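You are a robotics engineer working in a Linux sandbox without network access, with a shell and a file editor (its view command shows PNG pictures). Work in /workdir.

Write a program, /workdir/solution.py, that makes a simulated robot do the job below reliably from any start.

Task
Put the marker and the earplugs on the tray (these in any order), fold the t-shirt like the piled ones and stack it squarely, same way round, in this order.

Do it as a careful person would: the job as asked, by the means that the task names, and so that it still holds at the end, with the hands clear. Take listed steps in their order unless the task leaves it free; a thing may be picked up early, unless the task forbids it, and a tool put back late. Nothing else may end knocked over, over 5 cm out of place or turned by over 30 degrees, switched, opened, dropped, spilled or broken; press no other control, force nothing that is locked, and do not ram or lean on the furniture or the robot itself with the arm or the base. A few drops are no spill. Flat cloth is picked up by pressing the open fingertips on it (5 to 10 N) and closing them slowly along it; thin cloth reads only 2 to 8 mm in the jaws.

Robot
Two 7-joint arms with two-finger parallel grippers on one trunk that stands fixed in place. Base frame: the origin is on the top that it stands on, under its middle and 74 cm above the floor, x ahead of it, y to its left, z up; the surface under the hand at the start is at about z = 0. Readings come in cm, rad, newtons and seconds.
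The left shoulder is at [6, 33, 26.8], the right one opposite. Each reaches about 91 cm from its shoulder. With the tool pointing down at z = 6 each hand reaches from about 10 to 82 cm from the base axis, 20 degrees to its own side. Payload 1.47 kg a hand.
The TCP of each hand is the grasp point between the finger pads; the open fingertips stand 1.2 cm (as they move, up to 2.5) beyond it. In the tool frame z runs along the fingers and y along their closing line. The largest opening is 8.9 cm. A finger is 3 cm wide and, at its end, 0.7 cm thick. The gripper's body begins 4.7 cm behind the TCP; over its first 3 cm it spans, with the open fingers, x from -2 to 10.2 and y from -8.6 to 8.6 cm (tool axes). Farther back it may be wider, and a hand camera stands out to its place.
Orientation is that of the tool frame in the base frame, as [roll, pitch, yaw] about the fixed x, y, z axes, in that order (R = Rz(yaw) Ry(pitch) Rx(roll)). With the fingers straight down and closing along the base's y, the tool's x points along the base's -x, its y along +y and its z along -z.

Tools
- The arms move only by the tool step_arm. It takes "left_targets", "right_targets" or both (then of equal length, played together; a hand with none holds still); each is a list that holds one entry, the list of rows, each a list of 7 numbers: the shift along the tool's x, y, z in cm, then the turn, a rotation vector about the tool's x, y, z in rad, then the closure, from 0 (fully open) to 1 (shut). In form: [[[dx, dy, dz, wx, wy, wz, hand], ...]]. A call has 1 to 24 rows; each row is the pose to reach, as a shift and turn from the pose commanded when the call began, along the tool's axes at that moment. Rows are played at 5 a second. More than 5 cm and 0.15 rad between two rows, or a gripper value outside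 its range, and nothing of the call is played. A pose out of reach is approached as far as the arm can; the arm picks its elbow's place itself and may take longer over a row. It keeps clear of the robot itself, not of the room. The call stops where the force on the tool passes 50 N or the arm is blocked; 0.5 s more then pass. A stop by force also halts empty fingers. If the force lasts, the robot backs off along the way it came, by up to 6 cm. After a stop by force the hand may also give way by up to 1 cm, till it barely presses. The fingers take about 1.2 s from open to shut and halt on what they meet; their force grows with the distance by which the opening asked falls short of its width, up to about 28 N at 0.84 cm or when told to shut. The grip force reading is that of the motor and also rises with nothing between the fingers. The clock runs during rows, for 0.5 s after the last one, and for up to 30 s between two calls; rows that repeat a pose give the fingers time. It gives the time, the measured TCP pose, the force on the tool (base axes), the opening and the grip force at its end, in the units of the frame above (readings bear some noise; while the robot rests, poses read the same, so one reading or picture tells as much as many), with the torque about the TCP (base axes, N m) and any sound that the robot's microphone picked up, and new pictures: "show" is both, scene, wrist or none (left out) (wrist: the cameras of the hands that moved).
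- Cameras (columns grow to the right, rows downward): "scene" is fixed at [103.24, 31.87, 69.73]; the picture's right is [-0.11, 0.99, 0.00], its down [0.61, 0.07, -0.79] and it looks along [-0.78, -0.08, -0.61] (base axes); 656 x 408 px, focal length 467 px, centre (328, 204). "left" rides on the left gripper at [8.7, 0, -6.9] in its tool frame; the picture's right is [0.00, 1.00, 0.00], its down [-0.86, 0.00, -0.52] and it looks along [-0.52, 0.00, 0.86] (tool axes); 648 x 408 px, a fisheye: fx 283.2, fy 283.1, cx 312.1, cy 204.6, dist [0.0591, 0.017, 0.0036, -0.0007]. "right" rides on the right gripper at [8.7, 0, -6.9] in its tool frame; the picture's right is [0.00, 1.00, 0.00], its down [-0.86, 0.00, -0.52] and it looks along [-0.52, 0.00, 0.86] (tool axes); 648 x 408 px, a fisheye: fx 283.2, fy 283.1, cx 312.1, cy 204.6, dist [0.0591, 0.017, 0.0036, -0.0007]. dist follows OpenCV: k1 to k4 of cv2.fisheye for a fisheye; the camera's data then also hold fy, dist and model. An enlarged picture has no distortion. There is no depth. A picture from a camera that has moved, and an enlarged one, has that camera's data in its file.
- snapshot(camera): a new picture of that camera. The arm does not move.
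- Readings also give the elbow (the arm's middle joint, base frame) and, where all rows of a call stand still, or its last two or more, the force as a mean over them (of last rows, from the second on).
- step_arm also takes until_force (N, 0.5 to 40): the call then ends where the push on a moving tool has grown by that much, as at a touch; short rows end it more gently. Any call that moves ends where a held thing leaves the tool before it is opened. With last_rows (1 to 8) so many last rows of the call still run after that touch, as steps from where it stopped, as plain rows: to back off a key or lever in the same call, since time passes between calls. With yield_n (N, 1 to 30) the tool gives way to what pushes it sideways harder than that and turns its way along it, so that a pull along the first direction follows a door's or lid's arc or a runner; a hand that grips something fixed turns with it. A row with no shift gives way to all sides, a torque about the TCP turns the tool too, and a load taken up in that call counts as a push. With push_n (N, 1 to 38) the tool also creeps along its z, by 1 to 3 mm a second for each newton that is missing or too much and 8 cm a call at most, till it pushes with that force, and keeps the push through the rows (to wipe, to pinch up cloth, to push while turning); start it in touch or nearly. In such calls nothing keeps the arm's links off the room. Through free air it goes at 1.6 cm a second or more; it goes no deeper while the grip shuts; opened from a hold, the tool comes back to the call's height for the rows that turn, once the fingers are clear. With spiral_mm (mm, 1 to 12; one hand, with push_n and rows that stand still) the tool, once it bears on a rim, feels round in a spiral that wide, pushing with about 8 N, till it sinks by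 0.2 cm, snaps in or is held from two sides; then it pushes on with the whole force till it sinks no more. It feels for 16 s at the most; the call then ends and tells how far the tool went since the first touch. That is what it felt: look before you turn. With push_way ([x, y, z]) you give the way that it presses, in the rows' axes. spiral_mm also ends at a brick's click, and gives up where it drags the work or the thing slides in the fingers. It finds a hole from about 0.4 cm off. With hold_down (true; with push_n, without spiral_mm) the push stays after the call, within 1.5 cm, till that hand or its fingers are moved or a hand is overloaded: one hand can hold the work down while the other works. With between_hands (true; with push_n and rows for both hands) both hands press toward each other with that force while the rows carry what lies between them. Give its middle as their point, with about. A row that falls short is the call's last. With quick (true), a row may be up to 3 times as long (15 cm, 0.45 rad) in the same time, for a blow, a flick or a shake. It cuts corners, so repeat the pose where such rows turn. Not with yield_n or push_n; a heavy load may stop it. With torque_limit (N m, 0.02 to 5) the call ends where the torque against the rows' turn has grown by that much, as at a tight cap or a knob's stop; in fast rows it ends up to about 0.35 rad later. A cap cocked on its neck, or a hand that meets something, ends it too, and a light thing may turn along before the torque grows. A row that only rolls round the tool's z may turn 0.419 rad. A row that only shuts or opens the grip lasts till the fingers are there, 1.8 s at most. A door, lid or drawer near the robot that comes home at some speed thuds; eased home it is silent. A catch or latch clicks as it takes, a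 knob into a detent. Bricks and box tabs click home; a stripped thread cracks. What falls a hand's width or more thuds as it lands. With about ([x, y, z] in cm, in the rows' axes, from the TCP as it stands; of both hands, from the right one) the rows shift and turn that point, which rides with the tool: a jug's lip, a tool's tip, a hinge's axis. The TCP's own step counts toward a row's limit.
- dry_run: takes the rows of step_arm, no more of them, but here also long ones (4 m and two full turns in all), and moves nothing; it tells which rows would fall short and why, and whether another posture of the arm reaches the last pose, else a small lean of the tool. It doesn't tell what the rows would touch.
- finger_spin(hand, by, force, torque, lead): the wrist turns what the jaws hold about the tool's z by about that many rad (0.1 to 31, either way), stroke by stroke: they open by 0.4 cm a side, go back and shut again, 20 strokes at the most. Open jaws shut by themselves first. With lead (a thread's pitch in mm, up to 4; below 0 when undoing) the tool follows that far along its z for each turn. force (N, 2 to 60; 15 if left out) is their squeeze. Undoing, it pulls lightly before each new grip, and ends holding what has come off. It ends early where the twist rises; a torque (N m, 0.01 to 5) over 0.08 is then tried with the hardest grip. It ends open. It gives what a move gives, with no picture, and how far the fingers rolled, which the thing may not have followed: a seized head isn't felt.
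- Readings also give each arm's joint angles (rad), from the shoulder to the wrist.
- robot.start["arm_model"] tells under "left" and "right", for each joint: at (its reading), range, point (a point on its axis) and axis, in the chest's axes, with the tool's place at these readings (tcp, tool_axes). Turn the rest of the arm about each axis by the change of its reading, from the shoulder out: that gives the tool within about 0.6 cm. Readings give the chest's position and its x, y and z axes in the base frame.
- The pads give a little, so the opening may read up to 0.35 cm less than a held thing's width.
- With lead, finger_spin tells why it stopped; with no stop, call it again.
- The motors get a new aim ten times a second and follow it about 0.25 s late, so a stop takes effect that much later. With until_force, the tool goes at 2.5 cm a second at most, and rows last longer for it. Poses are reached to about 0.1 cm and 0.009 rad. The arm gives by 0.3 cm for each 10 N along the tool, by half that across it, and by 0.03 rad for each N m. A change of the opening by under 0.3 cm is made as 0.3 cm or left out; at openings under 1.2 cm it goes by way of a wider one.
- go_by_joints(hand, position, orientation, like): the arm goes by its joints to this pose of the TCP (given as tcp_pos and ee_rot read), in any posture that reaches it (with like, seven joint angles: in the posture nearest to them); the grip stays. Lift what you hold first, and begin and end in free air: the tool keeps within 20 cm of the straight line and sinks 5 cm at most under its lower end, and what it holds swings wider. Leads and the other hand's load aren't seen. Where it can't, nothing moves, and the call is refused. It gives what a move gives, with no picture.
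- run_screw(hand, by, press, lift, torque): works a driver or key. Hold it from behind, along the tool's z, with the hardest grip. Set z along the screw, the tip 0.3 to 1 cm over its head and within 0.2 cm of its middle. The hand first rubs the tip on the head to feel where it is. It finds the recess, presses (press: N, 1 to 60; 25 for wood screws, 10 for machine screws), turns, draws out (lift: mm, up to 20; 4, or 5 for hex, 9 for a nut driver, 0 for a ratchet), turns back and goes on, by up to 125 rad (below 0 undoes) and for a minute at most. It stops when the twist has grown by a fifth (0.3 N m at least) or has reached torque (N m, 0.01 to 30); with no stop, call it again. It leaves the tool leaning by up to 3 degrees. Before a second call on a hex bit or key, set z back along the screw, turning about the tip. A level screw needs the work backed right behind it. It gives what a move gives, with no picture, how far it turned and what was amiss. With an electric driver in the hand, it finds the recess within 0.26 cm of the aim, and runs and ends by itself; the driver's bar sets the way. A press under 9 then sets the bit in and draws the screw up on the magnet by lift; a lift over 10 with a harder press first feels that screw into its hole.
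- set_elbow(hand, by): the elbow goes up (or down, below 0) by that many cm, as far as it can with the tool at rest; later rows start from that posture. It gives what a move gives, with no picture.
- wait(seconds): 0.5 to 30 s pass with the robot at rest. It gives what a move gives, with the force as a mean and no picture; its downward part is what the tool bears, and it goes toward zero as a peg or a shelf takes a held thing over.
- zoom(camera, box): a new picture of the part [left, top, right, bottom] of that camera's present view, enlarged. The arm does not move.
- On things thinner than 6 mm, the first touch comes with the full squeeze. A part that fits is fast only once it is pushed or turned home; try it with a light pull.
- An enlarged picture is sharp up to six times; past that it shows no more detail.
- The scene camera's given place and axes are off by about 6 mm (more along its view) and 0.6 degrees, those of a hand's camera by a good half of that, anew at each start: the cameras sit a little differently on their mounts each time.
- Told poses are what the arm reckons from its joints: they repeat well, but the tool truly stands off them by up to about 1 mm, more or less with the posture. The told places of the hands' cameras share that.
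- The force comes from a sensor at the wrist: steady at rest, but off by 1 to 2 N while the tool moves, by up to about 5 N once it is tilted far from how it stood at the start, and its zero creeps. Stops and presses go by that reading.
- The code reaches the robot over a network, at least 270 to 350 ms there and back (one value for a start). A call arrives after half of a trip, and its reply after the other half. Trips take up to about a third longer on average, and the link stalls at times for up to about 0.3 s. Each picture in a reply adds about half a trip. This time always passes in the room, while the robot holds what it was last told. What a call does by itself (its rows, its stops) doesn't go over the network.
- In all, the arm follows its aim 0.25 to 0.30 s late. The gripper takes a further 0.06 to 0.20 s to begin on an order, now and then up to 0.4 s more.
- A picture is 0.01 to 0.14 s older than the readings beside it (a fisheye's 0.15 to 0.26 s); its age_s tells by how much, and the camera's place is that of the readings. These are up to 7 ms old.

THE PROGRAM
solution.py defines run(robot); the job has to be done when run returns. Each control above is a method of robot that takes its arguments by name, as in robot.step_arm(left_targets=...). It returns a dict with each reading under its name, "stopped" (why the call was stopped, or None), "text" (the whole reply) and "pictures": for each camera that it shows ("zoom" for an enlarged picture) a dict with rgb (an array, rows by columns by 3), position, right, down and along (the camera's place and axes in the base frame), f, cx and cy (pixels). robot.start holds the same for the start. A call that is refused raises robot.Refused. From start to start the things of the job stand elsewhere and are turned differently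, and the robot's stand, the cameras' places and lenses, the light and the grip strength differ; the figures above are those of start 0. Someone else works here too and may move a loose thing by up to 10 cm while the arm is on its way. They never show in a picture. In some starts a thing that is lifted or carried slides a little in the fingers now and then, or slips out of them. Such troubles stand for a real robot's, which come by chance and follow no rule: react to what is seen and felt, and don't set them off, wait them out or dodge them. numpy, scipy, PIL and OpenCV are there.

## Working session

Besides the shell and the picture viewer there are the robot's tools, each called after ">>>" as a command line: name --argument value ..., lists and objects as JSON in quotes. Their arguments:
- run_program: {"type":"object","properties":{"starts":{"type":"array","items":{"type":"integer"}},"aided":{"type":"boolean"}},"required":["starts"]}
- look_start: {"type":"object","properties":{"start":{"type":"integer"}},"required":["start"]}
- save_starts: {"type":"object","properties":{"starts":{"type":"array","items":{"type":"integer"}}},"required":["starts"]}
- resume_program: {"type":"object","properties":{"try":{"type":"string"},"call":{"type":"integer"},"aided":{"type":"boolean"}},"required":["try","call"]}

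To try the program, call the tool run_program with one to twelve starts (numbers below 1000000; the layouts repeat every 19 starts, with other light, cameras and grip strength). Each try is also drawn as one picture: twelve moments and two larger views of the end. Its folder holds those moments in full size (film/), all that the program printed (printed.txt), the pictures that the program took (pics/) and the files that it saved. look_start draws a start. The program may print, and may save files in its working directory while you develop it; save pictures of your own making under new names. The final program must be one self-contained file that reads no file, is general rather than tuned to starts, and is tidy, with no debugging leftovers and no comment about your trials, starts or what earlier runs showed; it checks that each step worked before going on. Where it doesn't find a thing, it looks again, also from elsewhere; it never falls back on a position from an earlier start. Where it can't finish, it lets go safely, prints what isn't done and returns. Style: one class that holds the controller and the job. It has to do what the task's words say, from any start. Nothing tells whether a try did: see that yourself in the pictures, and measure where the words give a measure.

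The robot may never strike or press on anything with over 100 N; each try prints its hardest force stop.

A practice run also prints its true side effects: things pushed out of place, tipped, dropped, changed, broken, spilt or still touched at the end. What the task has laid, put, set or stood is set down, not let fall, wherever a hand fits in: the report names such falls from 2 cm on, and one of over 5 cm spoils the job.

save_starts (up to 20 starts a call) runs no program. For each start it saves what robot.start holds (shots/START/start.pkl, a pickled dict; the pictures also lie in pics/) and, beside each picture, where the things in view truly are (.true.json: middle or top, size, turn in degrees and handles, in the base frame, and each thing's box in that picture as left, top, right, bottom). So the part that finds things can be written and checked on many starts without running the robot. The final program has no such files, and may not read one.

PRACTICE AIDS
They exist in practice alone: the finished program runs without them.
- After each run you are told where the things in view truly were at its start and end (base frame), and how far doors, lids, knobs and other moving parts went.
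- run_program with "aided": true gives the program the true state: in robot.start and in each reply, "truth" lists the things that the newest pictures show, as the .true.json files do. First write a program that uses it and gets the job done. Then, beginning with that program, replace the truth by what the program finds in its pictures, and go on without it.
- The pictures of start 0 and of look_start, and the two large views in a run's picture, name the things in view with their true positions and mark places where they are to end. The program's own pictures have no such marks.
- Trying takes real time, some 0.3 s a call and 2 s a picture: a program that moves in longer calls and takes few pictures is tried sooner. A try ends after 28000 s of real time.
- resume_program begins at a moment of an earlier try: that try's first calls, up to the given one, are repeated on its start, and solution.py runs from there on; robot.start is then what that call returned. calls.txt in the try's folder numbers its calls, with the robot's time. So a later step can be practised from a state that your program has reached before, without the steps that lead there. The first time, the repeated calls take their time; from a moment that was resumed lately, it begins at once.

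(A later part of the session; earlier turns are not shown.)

>>> run_program --starts '[0,1,2,3,4,6,7,9,12,15,17,18]' --aided true

```text
start 0: the program ran to its end; ended at 98 s after 46 calls; force stops 0; side effects: none; picture: runs/011_start0/film.png
truly, at the start (base frame, cm): marker middle [50.3, -1.1, 0.8], turned 120.0 degrees; tray middle [48.5, 55.9, 1.4], turned -141.0 degrees; earplugs middle [51.5, 22.8, 1.0], turned -93.0 degrees; blue t-shirt middle [28.9, 18.5, 4.1], its own corners (two of the hem, then the upper outer ends) [[19.4, 17.2, 0.9], [29.7, 20.7, 0.1], [20.3, 7.8, 0.8], [21.3, 24.9, 0.1]], the middle of its top edge [39.5, 15.0, 0.4], 12% lying open; washing basket middle [16.8, 56.8, 4.5], turned 167.0 degrees
truly, at the end (base frame, cm): marker middle [47.0, 58.2, 1.2], turned -141.0 degrees; tray middle [48.3, 56.2, 1.4], turned -141.0 degrees; earplugs middle [49.7, 54.6, 1.4], turned 39.0 degrees; blue t-shirt middle [28.9, 18.5, 4.1], its own corners (two of the hem, then the upper outer ends) [[19.4, 17.2, 0.9], [29.7, 20.7, 0.1], [20.3, 7.8, 0.8], [21.3, 24.9, 0.1]], the middle of its top edge [39.5, 15.0, 0.4], 12% lying open; folded work shirt middle [40.1, -26.9, 2.9], turned 97.0 degrees; folded work shirt middle [38.7, -28.2, 0.9], turned 95.0 degrees
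P1 [21.6  6.9] [0.64 0.77]
probe -18.2 [22.64, -29.11, 9.9]
probe -12 [28.79, -28.13, 6.14]

start 1: the program ran to its end; ended at 100 s after 45 calls; force stops 0; side effects: none; picture: runs/011_start1/film.png
truly, at the start (base frame, cm): marker middle [49.2, 2.7, 0.8], turned 92.0 degrees; tray middle [43.0, 60.0, 1.4], turned -160.0 degrees; earplugs middle [48.4, 28.4, 1.0], turned 168.0 degrees; blue t-shirt middle [30.1, 15.5, 4.1], its own corners (two of the hem, then the upper outer ends) [[39.6, 16.8, 0.9], [29.3, 13.3, 0.1], [38.7, 26.2, 0.8], [37.7, 9.0, 0.1]], the middle of its top edge [19.5, 19.0, 0.4], 12% lying open; washing basket middle [11.5, 59.3, 4.5], turned 178.0 degrees; folded work shirt middle [35.9, -28.2, 2.9], turned 85.0 degrees
truly, at the end (base frame, cm): marker middle [43.0, 61.7, 1.2], turned -161.0 degrees; tray middle [43.2, 59.6, 1.4], turned -161.0 degrees; earplugs middle [44.6, 57.5, 1.4], turned -160.0 degrees; blue t-shirt middle [30.1, 15.5, 4.1], its own corners (two of the hem, then the upper outer ends) [[39.6, 16.8, 0.9], [29.3, 13.3, 0.1], [38.7, 26.2, 0.8], [37.7, 9.0, 0.1]], the middle of its top edge [19.5, 19.0, 0.4], 12% lying open; folded work shirt middle [35.9, -28.2, 2.9], turned 85.0 degrees; folded work shirt middle [34.3, -27.9, 0.9], turned 82.0 degrees
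P1 [37.4 28.4] [-0.52 -0.86]

start 2: the program ran to its end; ended at 97 s after 48 calls; force stops 0; side effects: none; picture: runs/011_start2/film.png
truly, at the start (base frame, cm): marker middle [48.6, 2.9, 0.8], turned -93.0 degrees; tray middle [47.8, 55.6, 1.4], turned 130.0 degrees; earplugs middle [53.2, 25.8, 1.0], turned -56.0 degrees; blue t-shirt middle [28.9, 18.5, 4.1], its own corners (two of the hem, then the upper outer ends) [[19.4, 17.2, 0.9], [29.7, 20.7, 0.1], [20.3, 7.8, 0.8], [21.3, 24.9, 0.1]], the middle of its top edge [39.5, 15.0, 0.4], 12% lying open; washing basket middle [15.2, 56.9, 4.5], turned 163.0 degrees
truly, at the end (base frame, cm): marker middle [49.2, 55.9, 1.2], turned -50.0 degrees; tray middle [47.3, 55.1, 1.4], turned 130.0 degrees; earplugs middle [45.2, 53.1, 1.4], turned -51.0 degrees; blue t-shirt middle [28.7, 18.5, 3.4], its own corners (two of the hem, then the upper outer ends) [[18.9, 16.8, 0.9], [28.7, 21.0, 0.1], [20.0, 7.3, 0.8], [20.1, 24.9, 0.1]], the middle of its top edge [39.4, 14.9, 0.4], 12% lying open; folded work shirt middle [39.4, -31.5, 2.9], turned 81.0 degrees; folded work shirt middle [37.8, -31.6, 0.9], turned 78.0 degrees
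P1 [22.2  5.3] [0.48 0.88]

start 3: the program ran to its end; ended at 102 s after 46 calls; force stops 0; side effects: none; picture: runs/011_start3/film.png
truly, at the start (base frame, cm): marker middle [48.2, -4.8, 0.8], turned -2.0 degrees; tray middle [51.0, 50.3, 1.4], turned -126.0 degrees; earplugs middle [48.7, 25.5, 1.0], turned -4.0 degrees; blue t-shirt middle [30.1, 10.5, 4.1], its own corners (two of the hem, then the upper outer ends) [[39.6, 11.8, 0.9], [29.3, 8.3, 0.1], [38.7, 21.2, 0.8], [37.7, 4.0, 0.1]], the middle of its top edge [19.5, 14.0, 0.4], 12% lying open; washing basket middle [20.1, 57.1, 4.5], turned -174.0 degrees
truly, at the end (base frame, cm): marker middle [49.3, 51.4, 1.2], turned 54.0 degrees; tray middle [51.3, 50.1, 1.4], turned -126.0 degrees; earplugs middle [53.2, 48.9, 1.4], turned 54.0 degrees; blue t-shirt middle [30.1, 10.5, 4.1], its own corners (two of the hem, then the upper outer ends) [[39.6, 11.8, 0.9], [29.3, 8.3, 0.1], [38.7, 21.2, 0.8], [37.7, 4.0, 0.1]], the middle of its top edge [19.5, 14.0, 0.4], 12% lying open; folded work shirt middle [36.1, -34.1, 2.9], turned 76.0 degrees; folded work shirt middle [34.6, -34.6, 0.9], turned 74.0 degrees
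P1 [37.2 23.4] [-0.49 -0.87]

start 4: the program ran to its end; ended at 87 s after 41 calls; force stops 0; side effects: none; picture: runs/011_start4/film.png
truly, at the start (base frame, cm): marker middle [52.1, -8.9, 0.8], turned 145.0 degrees; tray middle [49.1, 47.2, 1.4], turned -38.0 degrees; earplugs middle [52.3, 28.1, 1.0], turned 173.0 degrees; blue t-shirt middle [28.9, 18.5, 4.1], its own corners (two of the hem, then the upper outer ends) [[19.4, 17.2, 0.9], [29.7, 20.7, 0.1], [20.3, 7.8, 0.8], [21.3, 24.9, 0.1]], the middle of its top edge [39.5, 15.0, 0.4], 12% lying open; washing basket middle [16.3, 56.8, 4.5], turned -179.0 degrees
truly, at the end (base frame, cm): marker middle [50.3, 48.2, 1.2], turned 142.0 degrees; tray middle [48.7, 46.7, 1.4], turned -38.0 degrees; earplugs middle [47.2, 44.7, 1.4], turned 143.0 degrees; blue t-shirt middle [28.9, 18.5, 4.1], its own corners (two of the hem, then the upper outer ends) [[19.4, 17.2, 0.9], [29.7, 20.7, 0.1], [20.3, 7.8, 0.8], [21.3, 24.9, 0.1]], the middle of its top edge [39.5, 15.0, 0.4], 12% lying open; folded work shirt middle [38.1, -33.1, 2.9], turned 84.0 degrees; folded work shirt middle [36.5, -32.8, 0.9], turned 81.0 degrees
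P1 [21.8  6.2] [0.61 0.8 ]

start 6: the program ran to its end; ended at 96 s after 42 calls; force stops 0; side effects: none; picture: runs/011_start6/film.png
truly, at the start (base frame, cm): marker middle [54.1, 1.5, 0.8], turned -35.0 degrees; tray middle [46.7, 66.3, 1.4], turned 146.0 degrees; earplugs middle [51.5, 33.7, 1.0], turned -142.0 degrees; blue t-shirt middle [30.1, 20.5, 4.1], its own corners (two of the hem, then the upper outer ends) [[39.6, 21.8, 0.9], [29.3, 18.3, 0.1], [38.7, 31.2, 0.8], [37.7, 14.1, 0.1]], the middle of its top edge [19.5, 24.0, 0.4], 12% lying open; washing basket middle [11.6, 67.7, 4.5], turned -177.0 degrees; folded work shirt middle [37.3, -23.9, 2.9], turned 106.0 degrees
truly, at the end (base frame, cm): marker middle [48.0, 67.4, 1.2], turned -35.0 degrees; tray middle [46.5, 66.0, 1.4], turned 146.0 degrees; earplugs middle [45.0, 63.6, 1.4], turned 146.0 degrees; blue t-shirt middle [30.1, 20.5, 4.1], its own corners (two of the hem, then the upper outer ends) [[39.6, 21.8, 0.9], [29.3, 18.3, 0.1], [38.7, 31.2, 0.8], [37.7, 14.1, 0.1]], the middle of its top edge [19.5, 24.0, 0.4], 12% lying open; folded work shirt middle [37.3, -23.9, 2.9], turned 106.0 degrees; folded work shirt middle [36.1, -24.8, 0.9], turned 104.0 degrees
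P1 [36.9 33.7] [-0.49 -0.87]

start 7: the program ran to its end; ended at 102 s after 46 calls; force stops 0; side effects: none; picture: runs/011_start7/film.png
truly, at the start (base frame, cm): marker middle [50.3, 0.9, 0.8], turned 176.0 degrees; tray middle [51.4, 63.2, 1.4], turned 102.0 degrees; earplugs middle [57.6, 21.5, 1.0], turned 142.0 degrees; blue t-shirt middle [30.1, 15.5, 4.1], its own corners (two of the hem, then the upper outer ends) [[39.6, 16.8, 0.9], [29.3, 13.3, 0.1], [38.7, 26.2, 0.8], [37.7, 9.0, 0.1]], the middle of its top edge [19.5, 19.0, 0.4], 12% lying open; washing basket middle [21.0, 58.7, 4.5], turned 163.0 degrees; folded work shirt middle [42.1, -27.8, 2.9], turned 92.0 degrees
truly, at the end (base frame, cm): marker middle [53.0, 62.9, 1.2], turned -79.0 degrees; tray middle [50.9, 63.1, 1.4], turned 102.0 degrees; earplugs middle [48.8, 61.9, 1.4], turned -79.0 degrees; blue t-shirt middle [30.1, 15.5, 4.1], its own corners (two of the hem, then the upper outer ends) [[39.6, 16.8, 0.9], [29.3, 13.3, 0.1], [38.7, 26.2, 0.8], [37.7, 9.0, 0.1]], the middle of its top edge [19.5, 19.0, 0.4], 12% lying open; folded work shirt middle [42.1, -27.8, 2.9], turned 92.0 degrees; folded work shirt middle [40.4, -28.4, 0.9], turned 89.0 degrees
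P1 [36.9 28.3] [-0.49 -0.87]
probe -18.2 [24.62, -28.0, 9.93]
probe -12 [30.64, -27.62, 6.15]

start 9: the program ran to its end; ended at 104 s after 49 calls; force stops 0; side effects: none; picture: runs/011_start9/film.png
truly, at the start (base frame, cm): marker middle [47.9, 1.6, 0.8], turned 47.0 degrees; tray middle [45.1, 62.5, 1.4], turned 179.0 degrees; earplugs middle [57.1, 29.7, 1.0], turned 163.0 degrees; blue t-shirt middle [28.9, 18.5, 4.1], its own corners (two of the hem, then the upper outer ends) [[19.4, 17.2, 0.9], [29.7, 20.7, 0.1], [20.3, 7.8, 0.8], [21.3, 24.9, 0.1]], the middle of its top edge [39.5, 15.0, 0.4], 12% lying open; washing basket middle [15.9, 57.2, 4.5], turned -176.0 degrees
truly, at the end (base frame, cm): marker middle [45.7, 63.8, 1.2], turned -2.0 degrees; tray middle [45.1, 62.0, 1.4], turned 178.0 degrees; earplugs middle [45.1, 59.2, 1.4], turned 178.0 degrees; blue t-shirt middle [28.9, 18.5, 4.1], its own corners (two of the hem, then the upper outer ends) [[19.4, 17.2, 0.9], [29.7, 20.7, 0.1], [20.3, 7.8, 0.8], [21.3, 24.9, 0.1]], the middle of its top edge [39.5, 15.0, 0.4], 12% lying open; folded work shirt middle [39.7, -32.4, 2.9], turned 92.0 degrees; folded work shirt middle [38.1, -33.1, 0.9], turned 90.0 degrees
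P1 [22.6  5.4] [0.45 0.89]

start 12: the program ran to its end; ended at 84 s after 40 calls; force stops 0; side effects: none; picture: runs/011_start12/film.png
truly, at the start (base frame, cm): marker middle [52.9, 1.1, 0.8], turned 1.0 degrees; tray middle [49.9, 55.7, 1.4], turned 18.0 degrees; earplugs middle [53.8, 27.0, 1.0], turned -75.0 degrees; blue t-shirt middle [28.9, 18.5, 4.1], its own corners (two of the hem, then the upper outer ends) [[19.4, 17.2, 0.9], [29.7, 20.7, 0.1], [20.3, 7.8, 0.8], [21.3, 24.9, 0.1]], the middle of its top edge [39.5, 15.0, 0.4], 12% lying open; washing basket middle [16.7, 59.1, 4.5], turned -178.0 degrees
truly, at the end (base frame, cm): marker middle [49.5, 57.5, 1.2], turned 18.0 degrees; tray middle [50.0, 55.2, 1.4], turned 17.0 degrees; earplugs middle [50.9, 53.1, 1.4], turned 18.0 degrees; blue t-shirt middle [28.9, 18.5, 4.1], its own corners (two of the hem, then the upper outer ends) [[19.4, 17.2, 0.9], [29.7, 20.7, 0.1], [20.3, 7.8, 0.8], [21.3, 24.9, 0.1]], the middle of its top edge [39.5, 15.0, 0.4], 12% lying open; folded work shirt middle [36.1, -32.6, 2.9], turned 83.0 degrees; folded work shirt middle [34.5, -32.4, 0.9], turned 81.0 degrees
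P1 [21.7  6. ] [0.48 0.87]

start 15: the program ran to its end; ended at 106 s after 48 calls; force stops 0; side effects: none; picture: runs/011_start15/film.png
truly, at the start (base frame, cm): marker middle [55.3, -2.1, 0.8], turned 153.0 degrees; tray middle [45.8, 51.5, 1.4], turned -15.0 degrees; earplugs middle [52.4, 26.5, 1.0], turned 9.0 degrees; blue t-shirt middle [30.1, 15.5, 4.1], its own corners (two of the hem, then the upper outer ends) [[39.6, 16.8, 0.9], [29.3, 13.3, 0.1], [38.7, 26.2, 0.8], [37.7, 9.1, 0.1]], the middle of its top edge [19.5, 19.0, 0.4], 12% lying open; washing basket middle [16.1, 56.5, 4.5], turned -175.0 degrees
truly, at the end (base frame, cm): marker middle [46.5, 52.9, 1.2], turned 164.0 degrees; tray middle [45.7, 51.0, 1.4], turned -16.0 degrees; earplugs middle [45.1, 48.6, 1.4], turned -16.0 degrees; blue t-shirt middle [30.1, 15.5, 4.1], its own corners (two of the hem, then the upper outer ends) [[39.6, 16.8, 0.9], [29.3, 13.3, 0.1], [38.7, 26.2, 0.8], [37.7, 9.1, 0.1]], the middle of its top edge [19.5, 19.0, 0.4], 12% lying open; folded work shirt middle [40.4, -31.9, 2.9], turned 90.0 degrees; folded work shirt middle [38.7, -32.2, 0.9], turned 87.0 degrees
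P1 [37.8 28. ] [-0.51 -0.86]

start 17: the program ran to its end; ended at 85 s after 40 calls; force stops 0; side effects: none; picture: runs/011_start17/film.png
truly, at the start (base frame, cm): marker middle [52.8, 5.0, 0.8], turned 51.0 degrees; tray middle [43.7, 52.7, 1.4], turned -72.0 degrees; earplugs middle [56.8, 24.1, 1.0], turned 129.0 degrees; blue t-shirt middle [28.9, 18.5, 4.1], its own corners (two of the hem, then the upper outer ends) [[19.4, 17.2, 0.9], [29.7, 20.7, 0.1], [20.3, 7.8, 0.8], [21.3, 24.9, 0.1]], the middle of its top edge [39.5, 15.0, 0.4], 12% lying open; washing basket middle [14.2, 58.7, 4.5], turned 159.0 degrees
truly, at the end (base frame, cm): marker middle [45.5, 53.0, 1.2], turned 108.0 degrees; tray middle [43.4, 52.6, 1.4], turned -73.0 degrees; earplugs middle [41.2, 51.7, 1.4], turned -73.0 degrees; blue t-shirt middle [28.9, 18.5, 4.1], its own corners (two of the hem, then the upper outer ends) [[19.4, 17.2, 0.9], [29.7, 20.7, 0.1], [20.3, 7.8, 0.8], [21.3, 24.9, 0.1]], the middle of its top edge [39.5, 15.0, 0.4], 12% lying open; folded work shirt middle [39.5, -28.1, 2.9], turned 99.0 degrees; folded work shirt middle [38.2, -29.7, 0.9], turned 97.0 degrees
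P1 [22.4  5.8] [0.49 0.87]

start 18: the program ran to its end; ended at 125 s after 50 calls; force stops 0; side effects: none; picture: runs/011_start18/film.png
truly, at the start (base frame, cm): marker middle [48.0, 0.4, 0.8], turned -6.0 degrees; tray middle [50.6, 57.1, 1.4], turned -75.0 degrees; earplugs middle [54.4, 20.0, 1.0], turned -114.0 degrees; blue t-shirt middle [30.1, 10.5, 4.1], its own corners (two of the hem, then the upper outer ends) [[39.6, 11.8, 0.9], [29.3, 8.3, 0.1], [38.7, 21.2, 0.8], [37.7, 4.0, 0.1]], the middle of its top edge [19.5, 14.0, 0.4], 12% lying open; washing basket middle [21.8, 55.9, 4.5], turned 174.0 degrees
truly, at the end (base frame, cm): marker middle [53.3, 57.8, 1.2], turned 105.0 degrees; tray middle [50.8, 57.1, 1.4], turned -75.0 degrees; earplugs middle [48.6, 56.7, 1.4], turned -74.0 degrees; blue t-shirt middle [30.1, 10.5, 4.1], its own corners (two of the hem, then the upper outer ends) [[39.6, 11.8, 0.9], [29.3, 8.3, 0.1], [38.7, 21.2, 0.8], [37.7, 4.0, 0.1]], the middle of its top edge [19.5, 14.0, 0.4], 12% lying open; folded work shirt middle [38.4, -37.2, 2.9], turned 77.0 degrees; folded work shirt middle [36.9, -37.6, 0.9], turned 75.0 degrees
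P1 [37.8 23.1] [-0.59 -0.81]
```

```bash
cd /workdir && cut -c1-200 runs/011_start0/log.txt | grep -v "  HS" | head -90; for k in 3 18 7; do echo == $k; grep "sweep\|TEXT\|ELBOW" runs/011_start$k/log.txt | cut -c1-220; done
```

```text
#1 t=2.8/7 survey.look  |L 41.0 30.0 41.0 w4.03 F 0.0 0.2 0.0 |R 36.5 -27.8 40.9 w4.0 F 0.4 -0.2 0.3 
    = find_pile ([40.75, -26.68], 6.68)
    = find_tray ([48.04, 56.1], 38.93)
#2 t=4.7/11 put_on_tray.look  |L 41.0 30.0 41.0 w4.03 F 0.1 0.0 0.0 |R 36.5 -27.8 41.0 w4.0 F 0.5 -0.1 -0.1 
    = find_earplugs ([51.1, 23.7], -90.00)
    = find_tray ([48.11, 56.14], 38.93)
#3 t=7.0/16 put_on_tray.pick  |L 51.1 23.7 16.0 w5.95 F 0.2 0.0 0.1 |R 36.5 -27.8 41.0 w4.0 F 0.6 -0.3 0.1 
    = find_earplugs ([52.1, 23.2], -90.00)
#4 t=8.5/18 put_on_tray.pick  |L 52.2 23.2 6.0 w5.95 F 0.1 -0.3 0.2 |R 36.5 -27.8 41.0 w4.0 F 0.6 -0.5 0.1 
#5 t=10.7/20 put_on_tray.pick  |L 52.1 23.2 2.9 w5.95 F 0.3 0.2 0.0 |R 36.5 -27.8 41.0 w4.0 F 0.6 -0.5 0.1 
#6 t=12.4/22 put_on_tray.pick  |L 52.1 23.2 2.8 w3.2 F 0.0 0.0 0.1 |R 36.5 -27.8 41.0 w4.0 F 0.7 -0.4 0.0 
    = pick True
#7 t=17.5/31 put_on_tray.set_on_tray  |L 49.3 54.6 7.3 w3.2 F 0.0 0.4 0.0 |R 36.5 -27.8 41.0 w4.0 F 0.7 -0.4 0.2 
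#8 t=18.8/33 put_on_tray.set_on_tray  |L 49.3 54.7 5.0 w3.2 F -0.4 0.2 -0.3 |R 36.5 -27.8 41.0 w4.0 F 0.7 -0.4 0.0 
#9 t=20.8/36 put_on_tray.set_on_tray  |L 49.3 54.7 3.2 w3.2 F -0.5 0.2 0.3 |R 36.5 -27.8 41.0 w4.0 F 0.9 -0.3 0.1 stopped in row 3 (left hand): the force on the tool changed by as much as was as
#10 t=22.3/38 set_on_tray.open_and_rise  |L 49.3 54.7 3.2 w4.39 F -0.1 0.1 0.0 |R 36.5 -27.8 41.0 w4.0 F 0.9 -0.4 0.1 
#11 t=23.8/39 set_on_tray.open_and_rise  |L 49.3 54.6 17.9 w4.39 F -0.1 -0.1 -0.6 |R 36.5 -27.7 41.0 w4.0 F 0.7 -0.3 0.1 
#12 t=25.9/43 put_on_tray.look  |L 41.1 29.9 41.0 w4.08 F -0.3 0.0 0.1 |R 36.5 -27.8 40.9 w4.0 F 0.6 -0.3 0.0 
    = find_earplugs ([49.04, 55.65], 36.87)
    = find_tray ([48.07, 56.01], 38.66)
    = put_on_tray -1
#13 t=27.6/46 put_on_tray.look  |L 41.1 29.9 41.0 w4.08 F -0.2 0.1 -0.1 |R 36.5 -27.8 41.0 w4.0 F 0.8 -0.2 0.0 
    = find_marker ([50.06, 0.15], -60.26)
    = find_tray ([48.12, 56.1], 38.66)
#14 t=29.9/50 put_on_tray.pick  |L 50.3 0.1 15.9 w4.47 F -0.4 0.0 -0.3 |R 36.5 -27.8 41.0 w4.0 F 0.8 -0.5 0.1 
    = find_marker ([50.73, -0.22], -60.95)
#15 t=31.6/52 put_on_tray.pick  |L 50.9 -0.2 5.9 w4.47 F -0.2 0.2 -0.1 |R 36.5 -27.8 41.0 w4.0 F 0.7 -0.4 0.1 
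#16 t=33.7/54 put_on_tray.pick  |L 50.9 -0.3 2.7 w4.47 F -0.2 -0.1 0.0 |R 36.5 -27.8 41.0 w4.0 F 0.7 -0.4 0.2 
#17 t=35.6/56 put_on_tray.pick  |L 50.9 -0.3 2.7 w1.69 F -0.3 0.1 0.0 |R 36.5 -27.8 41.0 w4.0 F 0.6 -0.4 0.2 
    = pick True
#18 t=39.9/63 put_on_tray.set_on_tray  |L 46.7 57.8 7.2 w1.69 F -0.1 -0.1 -0.3 |R 36.5 -27.8 41.0 w4.0 F 0.6 -0.4 0.2 
#19 t=41.2/65 put_on_tray.set_on_tray  |L 46.7 57.9 5.1 w1.69 F 0.0 0.2 -0.3 |R 36.5 -27.8 41.0 w4.0 F 0.6 -0.4 0.1 
#20 t=43.2/68 put_on_tray.set_on_tray  |L 46.7 57.9 3.1 w1.69 F -0.4 -0.2 0.6 |R 36.5 -27.8 41.0 w4.0 F 0.7 -0.4 0.1 stopped in row 3 (left hand): the force on the tool changed by as much as was as
#21 t=44.7/70 set_on_tray.open_and_rise  |L 46.7 57.9 3.1 w2.91 F 0.3 -0.3 0.0 |R 36.5 -27.8 41.0 w4.0 F 0.7 -0.4 0.0 
#22 t=46.2/71 set_on_tray.open_and_rise  |L 46.7 57.9 18.0 w2.91 F -0.2 0.0 0.3 |R 36.5 -27.8 41.0 w4.0 F 0.6 -0.4 -0.1 
#23 t=48.3/74 put_on_tray.look  |L 41.0 29.9 41.0 w2.91 F -0.4 -0.1 -0.1 |R 36.5 -27.8 40.9 w4.0 F 0.7 -0.2 0.0 
    = find_marker ([46.47, 59.08], 38.66)
    = find_tray ([47.89, 56.27], 38.66)
    = put_on_tray 1
#24 t=50.5/79 take_any_tip.look  |L 41.0 32.4 41.0 w2.91 F -0.3 0.0 -0.3 |R 38.0 0.4 41.0 w4.0 F 0.6 -0.3 -0.2 
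#25 t=52.5/81 look.straighten go_by_joints |L 41.0 32.4 41.0 w2.91 F -0.2 0.0 0.0 |R 38.0 0.5 41.0 w4.0 F 0.5 -0.3 0.1 
    = find_shirt (<9949>, <0>)
#26 t=54.4/85 take_any_tip.look  |L 37.0 32.7 41.0 w2.91 F -0.2 -0.1 -0.1 |R 20.7 5.8 41.0 w4.0 F 0.8 -0.3 0.1 
    = find_shirt (<8404>, <0>)
#27 t=57.5/88 take_any_tip  |L 37.0 32.7 40.9 w2.91 F -0.4 -0.1 0.0 |R 48.0 -30.0 32.1 w4.0 F 0.6 -0.1 -0.2 
    = corner ([21.56, 6.87], [0.64, 0.77])
    P1 [21.6  6.9] [0.64 0.77]
#28 t=60.2/91   |L 37.0 32.7 40.9 w2.91 F -0.5 0.0 0.0 |R 22.7 -28.8 10.1 w0.0 F 0.0 -0.1 -0.2 
    ELBOW right [-12.59, -51.72, 40.61]
#29 t=62.1/94   |L 37.0 32.7 40.9 w2.91 F -0.4 0.2 -0.4 |R 22.6 -29.1 9.9 w0.0 F 0.2 0.2 0.0 stopped in row 1 (right hand): the arm was blocked (forearm on something outside
    ELBOW right [-12.59, -52.09, 40.1]
#30 t=63.3/95   |L 37.0 32.7 40.9 w2.91 F -0.5 0.2 -0.1 |R 22.8 -28.9 10.1 w0.0 F -0.2 -0.4 -0.3 stopped in row 1 (right hand): the arm was blocked (forearm on something outside
    ELBOW right [-12.59, -51.99, 40.12]
#31 t=64.4/96   |L 37.0 32.7 40.9 w2.91 F -0.4 0.1 -0.3 |R 28.8 -28.1 10.0 w0.0 F 0.4 -0.5 0.1 
    ELBOW right [-3.99, -49.99, 49.09]
#32 t=67.3/100   |L 37.0 32.7 40.9 w2.91 F -0.3 -0.1 -0.1 |R 28.8 -28.1 6.1 w0.0 F -1.0 -0.5 3.2 stopped in row 5 (right hand): the force on the tool changed by as much as was a
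    ELBOW right [-1.09, -47.7, 51.71]
#33 t=68.4/103   |L 37.0 32.7 40.9 w2.91 F -0.3 0.2 0.0 |R 28.8 -28.0 9.9 w0.0 F 0.2 0.2 0.1 
    ELBOW right [-4.21, -50.0, 49.0]
#34 t=71.2/107   |L 30.1 15.9 24.0 w0.0 F -0.2 0.0 -0.2 |R 55.1 16.0 23.9 w0.0 F 0.8 -0.4 0.2 
#35 t=73.6/109 straighten go_by_joints |L 30.1 15.9 24.0 w0.0 F -0.5 0.3 0.1 |R 55.0 16.0 24.0 w0.0 F 0.7 -0.5 0.0 
#36 t=76.5/114   |L 32.0 1.9 58.9 w0.0 F -0.7 -0.4 -0.5 |R 57.0 2.1 58.9 w0.0 F 1.3 -0.2 0.4 
#37 t=79.2/117   |L 28.7 -16.3 59.9 w0.0 F -0.9 -0.6 -0.4 |R 53.5 -15.3 60.5 w0.0 F 1.4 -0.6 0.2 
    sweep 0 [0.1, 0.1] 2.7 [[-1.4, 35.3, 55.61], [4.61, -34.99, 56.52]] [0.6, -0.41, 0.44, 1.94, 0.44, 0.46, 0.95]
#38 t=81.0/121   |L 29.4 -21.2 54.9 w0.0 F -0.6 -0.2 -0.6 |R 55.3 -26.0 49.9 w0.0 F 0.8 -0.4 0.0 
    sweep 1 [0.2, 0.0] 1.8 [[1.59, 32.58, 56.2], [7.31, -34.1, 56.51]] [0.58, -0.27, 0.54, 1.96, 0.41, 0.29, 0.98]
#39 t=83.0/123   |L 31.0 -33.6 42.8 w0.0 F -0.6 -0.4 -0.4 |R 57.0 -36.7 42.0 w0.0 F 0.6 -0.4 0.1 
    sweep 2 [0.3, 0.1] 2.0 [[11.3, 22.08, 53.99], [10.4, -33.67, 56.2]] [1.13, 0.24, -0.04, 1.78, -0.77, -0.16, 2.07]
#40 t=84.9/127   |L 32.4 -45.0 30.7 w0.0 F -1.1 -0.6 -1.0 |R 58.4 -48.5 30.9 w0.0 F 0.8 -0.4 -0.2 
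    sweep 3 [0.3, 0.1] 1.9 [[12.8, 9.69, 43.99], [13.92, -33.99, 55.5]] [1.35, 0.78, -0.3, 1.36, -0.56, -0.3, 2.07]
#41 t=87.8/130   |L 30.9 -31.6 19.9 w0.0 F -0.4 -0.5 -0.8 |R 56.8 -32.4 20.6 w0.0 F 0.1 -0.2 -0.1 
    sweep 4 [0.4, 0.1] 2.9 [[13.2, 16.91, 50.79], [15.52, -30.8, 54.9]] [1.18, 0.46, -0.09, 1.93, -0.72, -0.16, 2.0]
#42 t=89.8/133   |L 29.4 -18.2 9.3 w0.0 F -0.5 -0.6 -0.6 |R 54.9 -16.0 9.4 w0.0 F -0.1 0.2 -0.5 
    sweep 5 [0.4, 0.1] 2.0 [[14.21, 20.89, 52.69], [18.72, -25.41, 52.71]] [0.96, 0.34, 0.05, 2.28, -0.86, -0.08, 2.0]
#43 t=91.0/135   |L 29.1 -15.6 7.6 w0.0 F -0.5 -0.4 -0.4 |R 54.5 -13.4 7.8 w0.0 F -0.3 -0.3 -0.5 
    sweep 6 [0.4, 0.1] 1.2 [[14.1, 21.31, 53.0], [19.39, -24.21, 51.92]] [0.95, 0.32, 0.04, 2.34, -0.87, -0.07, 1.99]
#44 t=93.7/138 let_go  |L 29.1 -15.6 7.7 w4.0 F -0.7 -0.3 -0.8 |R 54.6 -13.3 7.9 w4.0 F 0.2 0.1 -0.2 
#45 t=95.5/140 let_go  |L 27.8 -13.2 19.0 w4.0 F -0.9 0.0 -0.2 |R 54.6 -13.3 19.9 w4.0 F 0.3 -0.3 -0.1 
#46 t=97.6/145 look  |L 41.0 20.0 43.0 w4.0 F -0.3 -0.2 -0.1 |R 37.8 -26.7 43.0 w4.0 F 0.5 -0.3 -0.1 
== 3
    ELBOW left [-12.99, 31.49, 49.7]
    sweep 0 [0.2, 0.7] 3.6 [[-4.69, 29.39, 54.4], [1.6, -38.81, 55.7]] [0.04, -0.48, 0.87, 1.81, 0.86, 0.59, 0.39]
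    sweep 1 [0.2, 0.6] 2.4 [[-2.2, 28.1, 55.0], [2.0, -38.8, 55.71]] [-0.03, -0.37, 1.09, 1.84, 0.84, 0.41, 0.42]
    sweep 2 [0.1, 0.4] 1.9 [[2.29, 18.51, 52.5], [2.5, -39.54, 55.61]] [-1.08, -0.38, 2.39, 1.62, 1.48, 0.07, -0.14]
    TEXT left hand out of reach, approached as far as the arm can: row 4 (row 4: the arm would meet the other arm; short by 2.6 cm and 0.017 rad)
    sweep 3 [2.7, 0.3] 2.7 [[1.8, 9.2, 44.2], [3.1, -40.31, 55.5]] [-1.26, -0.8, 2.5, 1.24, 1.97, 0.13, -0.4]
    sweep 4 [0.1, 0.3] 2.8 [[1.4, 12.99, 48.38], [9.4, -35.7, 56.2]] [-1.19, -0.61, 2.49, 1.74, 1.6, 0.16, -0.19]
    sweep 5 [0.1, 0.7] 1.9 [[1.72, 14.6, 49.81], [16.6, -26.4, 53.81]] [-1.16, -0.54, 2.42, 2.09, 1.44, 0.21, -0.17]
    sweep 6 [0.3, 0.6] 1.8 [[2.01, 14.72, 50.0], [17.81, -24.92, 52.9]] [-1.17, -0.54, 2.42, 2.15, 1.4, 0.22, -0.16]
    ELBOW right [-3.8, -47.3, 51.02]
== 18
    sweep 0 [0.2, 0.1] 3.1 [[4.0, 30.09, 56.38], [2.71, -37.0, 56.1]] [0.39, -0.16, 0.71, 1.72, 0.26, 0.42, 0.78]
    sweep 1 [0.2, 0.1] 2.5 [[8.01, 27.98, 56.1], [4.49, -36.59, 56.3]] [0.38, 0.0, 0.83, 1.73, -0.03, 0.28, 1.01]
    sweep 2 [0.3, 0.1] 1.7 [[14.11, 17.6, 51.0], [6.79, -36.59, 56.32]] [1.01, 0.45, 0.24, 1.51, -0.9, -0.03, 1.85]
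    sweep 3 [0.3, 0.0] 1.8 [[14.4, 6.9, 38.5], [10.9, -35.91, 55.99]] [1.25, 0.99, 0.03, 0.96, -0.85, -0.09, 1.93]
    sweep 4 [0.3, 0.0] 2.9 [[15.9, 13.89, 47.31], [13.8, -33.49, 55.5]] [1.05, 0.64, 0.17, 1.65, -0.89, -0.0, 1.81]
    sweep 5 [0.2, 0.1] 1.9 [[18.09, 17.99, 49.51], [19.0, -27.5, 53.0]] [0.82, 0.53, 0.28, 2.0, -0.91, 0.08, 1.7]
    sweep 6 [0.3, 0.0] 1.2 [[18.61, 18.69, 49.7], [19.99, -26.39, 52.19]] [0.76, 0.52, 0.32, 2.05, -0.88, 0.11, 1.64]
    ELBOW right [-6.51, -44.4, 51.29]
== 7
    ELBOW right [-9.03, -51.38, 44.7]
    ELBOW right [-9.39, -50.61, 45.2]
    ELBOW right [-9.31, -50.69, 45.2]
    ELBOW right [-2.09, -47.4, 51.63]
    ELBOW right [-1.89, -47.09, 51.81]
    sweep 0 [0.5, 0.1] 2.8 [[-0.71, 34.11, 55.8], [6.51, -34.1, 56.49]] [0.52, -0.37, 0.46, 1.9, 0.44, 0.47, 0.82]
    sweep 1 [0.6, 0.1] 1.9 [[2.3, 31.8, 56.27], [8.99, -33.5, 56.41]] [0.49, -0.24, 0.58, 1.92, 0.4, 0.3, 0.88]
    sweep 2 [0.6, 0.1] 2.8 [[11.7, 22.11, 53.92], [11.5, -33.5, 56.11]] [1.08, 0.25, 0.02, 1.79, -0.64, -0.14, 1.83]
    sweep 3 [0.6, 0.1] 1.7 [[13.41, 10.0, 44.2], [14.6, -34.1, 55.29]] [1.31, 0.77, -0.22, 1.38, -0.47, -0.3, 1.84]
    sweep 4 [0.4, 0.1] 3.0 [[13.7, 17.0, 50.7], [17.01, -30.59, 54.37]] [1.14, 0.46, -0.05, 1.94, -0.6, -0.16, 1.77]
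    sweep 5 [0.4, 0.0] 2.7 [[14.89, 20.79, 52.49], [20.39, -25.11, 51.59]] [0.92, 0.35, 0.07, 2.27, -0.76, -0.07, 1.78]
    sweep 6 [0.3, 0.0] 1.3 [[15.21, 21.5, 52.69], [21.0, -23.5, 50.68]] [0.86, 0.34, 0.1, 2.33, -0.75, -0.06, 1.74]
```

```bash
cd /workdir && grep -h "find_pile" runs/011*/log.txt; grep -c "pick " runs/011*/log.txt; grep -h "ELBOW" runs/011*/log.txt | head -20; for k in 0 1 2 3 4 6 7 9 12 15 17 18; do echo $k $(grep "sweep" runs/011_start$k/log.txt | awk '{print $3,$4,$5}' | tr '\n' ' '); done
```

```text
    = find_pile ([40.75, -26.68], 6.68)
    = find_pile ([36.47, -28.1], -4.99)
    = find_pile ([35.94, -32.31], -6.95)
    = find_pile ([41.03, -32.1], -0.43)
    = find_pile ([40.32, -27.92], 8.95)
    = find_pile ([38.95, -37.43], -12.53)
    = find_pile ([40.22, -31.76], -8.92)
    = find_pile ([36.27, -33.79], -13.37)
    = find_pile ([38.98, -33.28], -5.28)
    = find_pile ([37.27, -23.69], 15.26)
    = find_pile ([42.77, -27.21], 1.74)
    = find_pile ([40.47, -32.31], 2.41)
runs/011_start0/log.txt:10
runs/011_start1/log.txt:10
runs/011_start12/log.txt:10
runs/011_start15/log.txt:10
runs/011_start17/log.txt:10
runs/011_start18/log.txt:10
runs/011_start2/log.txt:15
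runs/011_start3/log.txt:10
runs/011_start4/log.txt:10
runs/011_start6/log.txt:10
runs/011_start7/log.txt:10
runs/011_start9/log.txt:15
    ELBOW right [-12.59, -51.72, 40.61]
    ELBOW right [-12.59, -52.09, 40.1]
    ELBOW right [-12.59, -51.99, 40.12]
    ELBOW right [-3.99, -49.99, 49.09]
    ELBOW right [-1.09, -47.7, 51.71]
    ELBOW right [-4.21, -50.0, 49.0]
    ELBOW left [-12.99, 32.11, 49.7]
    ELBOW right [-2.6, -46.3, 52.0]
    ELBOW left [-13.11, 31.39, 49.6]
    ELBOW right [-3.2, -47.48, 51.12]
    ELBOW left [-13.11, 31.7, 49.6]
    ELBOW right [-3.79, -45.0, 52.2]
    ELBOW right [-3.79, -45.0, 52.2]
    ELBOW right [-6.51, -44.4, 51.29]
    ELBOW left [-11.5, 24.19, 49.22]
    ELBOW left [-13.0, 31.49, 49.59]
    ELBOW right [-3.2, -46.38, 51.7]
    ELBOW left [-12.99, 31.49, 49.7]
    ELBOW right [-3.8, -47.3, 51.02]
    ELBOW right [-5.41, -44.39, 51.8]
0 [0.1, 0.1] 2.7 [0.2, 0.0] 1.8 [0.3, 0.1] 2.0 [0.3, 0.1] 1.9 [0.4, 0.1] 2.9 [0.4, 0.1] 2.0 [0.4, 0.1] 1.2
1 [0.3, 0.4] 3.2 [0.3, 0.4] 1.7 [0.4, 0.4] 2.1 [0.3, 0.4] 2.5 [0.4, 0.4] 2.8 [0.3, 0.3] 1.8 [0.3, 0.3] 1.2
2 [0.2, 0.7] 3.4 [0.2, 0.6] 1.8 [0.3, 0.5] 1.9 [1.3, 0.4] 2.0 [1.3, 0.3] 2.9 [1.4, 0.5] 1.9 [1.4, 0.6] 1.2
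3 [0.2, 0.7] 3.6 [0.2, 0.6] 2.4 [0.1, 0.4] 1.9 [2.7, 0.3] 2.7 [0.1, 0.3] 2.8 [0.1, 0.7] 1.9 [0.3, 0.6] 1.8
4 [0.1, 0.1] 2.3 [0.1, 0.0] 1.8 [0.1, 0.1] 2.6 [0.1, 0.1] 1.8 [0.1, 0.0] 2.9 [0.1, 0.1] 1.9 [0.0, 0.1] 1.3
6 [0.0, 0.1] 2.6 [0.1, 0.1] 1.6 [0.1, 0.1] 2.9 [0.2, 0.1] 2.8 [0.0, 0.1] 3.2 [0.1, 0.1] 2.0 [0.0, 0.1] 1.0
7 [0.5, 0.1] 2.8 [0.6, 0.1] 1.9 [0.6, 0.1] 2.8 [0.6, 0.1] 1.7 [0.4, 0.1] 3.0 [0.4, 0.0] 2.7 [0.3, 0.0] 1.3
9 [0.1, 0.1] 2.6 [0.0, 0.1] 1.9 [0.1, 0.1] 1.8 [0.2, 0.0] 1.9 [0.1, 0.0] 2.9 [0.1, 0.0] 2.8 [0.1, 0.0] 1.1
12 [0.2, 0.7] 3.5 [0.2, 0.6] 1.7 [0.1, 0.5] 1.8 [1.1, 0.3] 2.2 [1.2, 0.5] 2.9 [1.3, 0.6] 2.0 [1.3, 0.7] 1.2
15 [0.2, 1.5] 4.0 [0.2, 1.2] 2.4 [0.2, 0.9] 1.7 [0.3, 0.7] 2.5 [0.2, 1.2] 2.0 [0.2, 1.8] 2.7 [0.2, 0.2] 1.9
17 [0.2, 0.1] 2.6 [0.2, 0.1] 1.6 [0.4, 0.1] 1.8 [0.2, 0.1] 1.6 [0.3, 0.1] 2.9 [0.3, 0.0] 2.0 [0.2, 0.0] 1.2
18 [0.2, 0.1] 3.1 [0.2, 0.1] 2.5 [0.3, 0.1] 1.7 [0.3, 0.0] 1.8 [0.3, 0.0] 2.9 [0.2, 0.1] 1.9 [0.3, 0.0] 1.2
```

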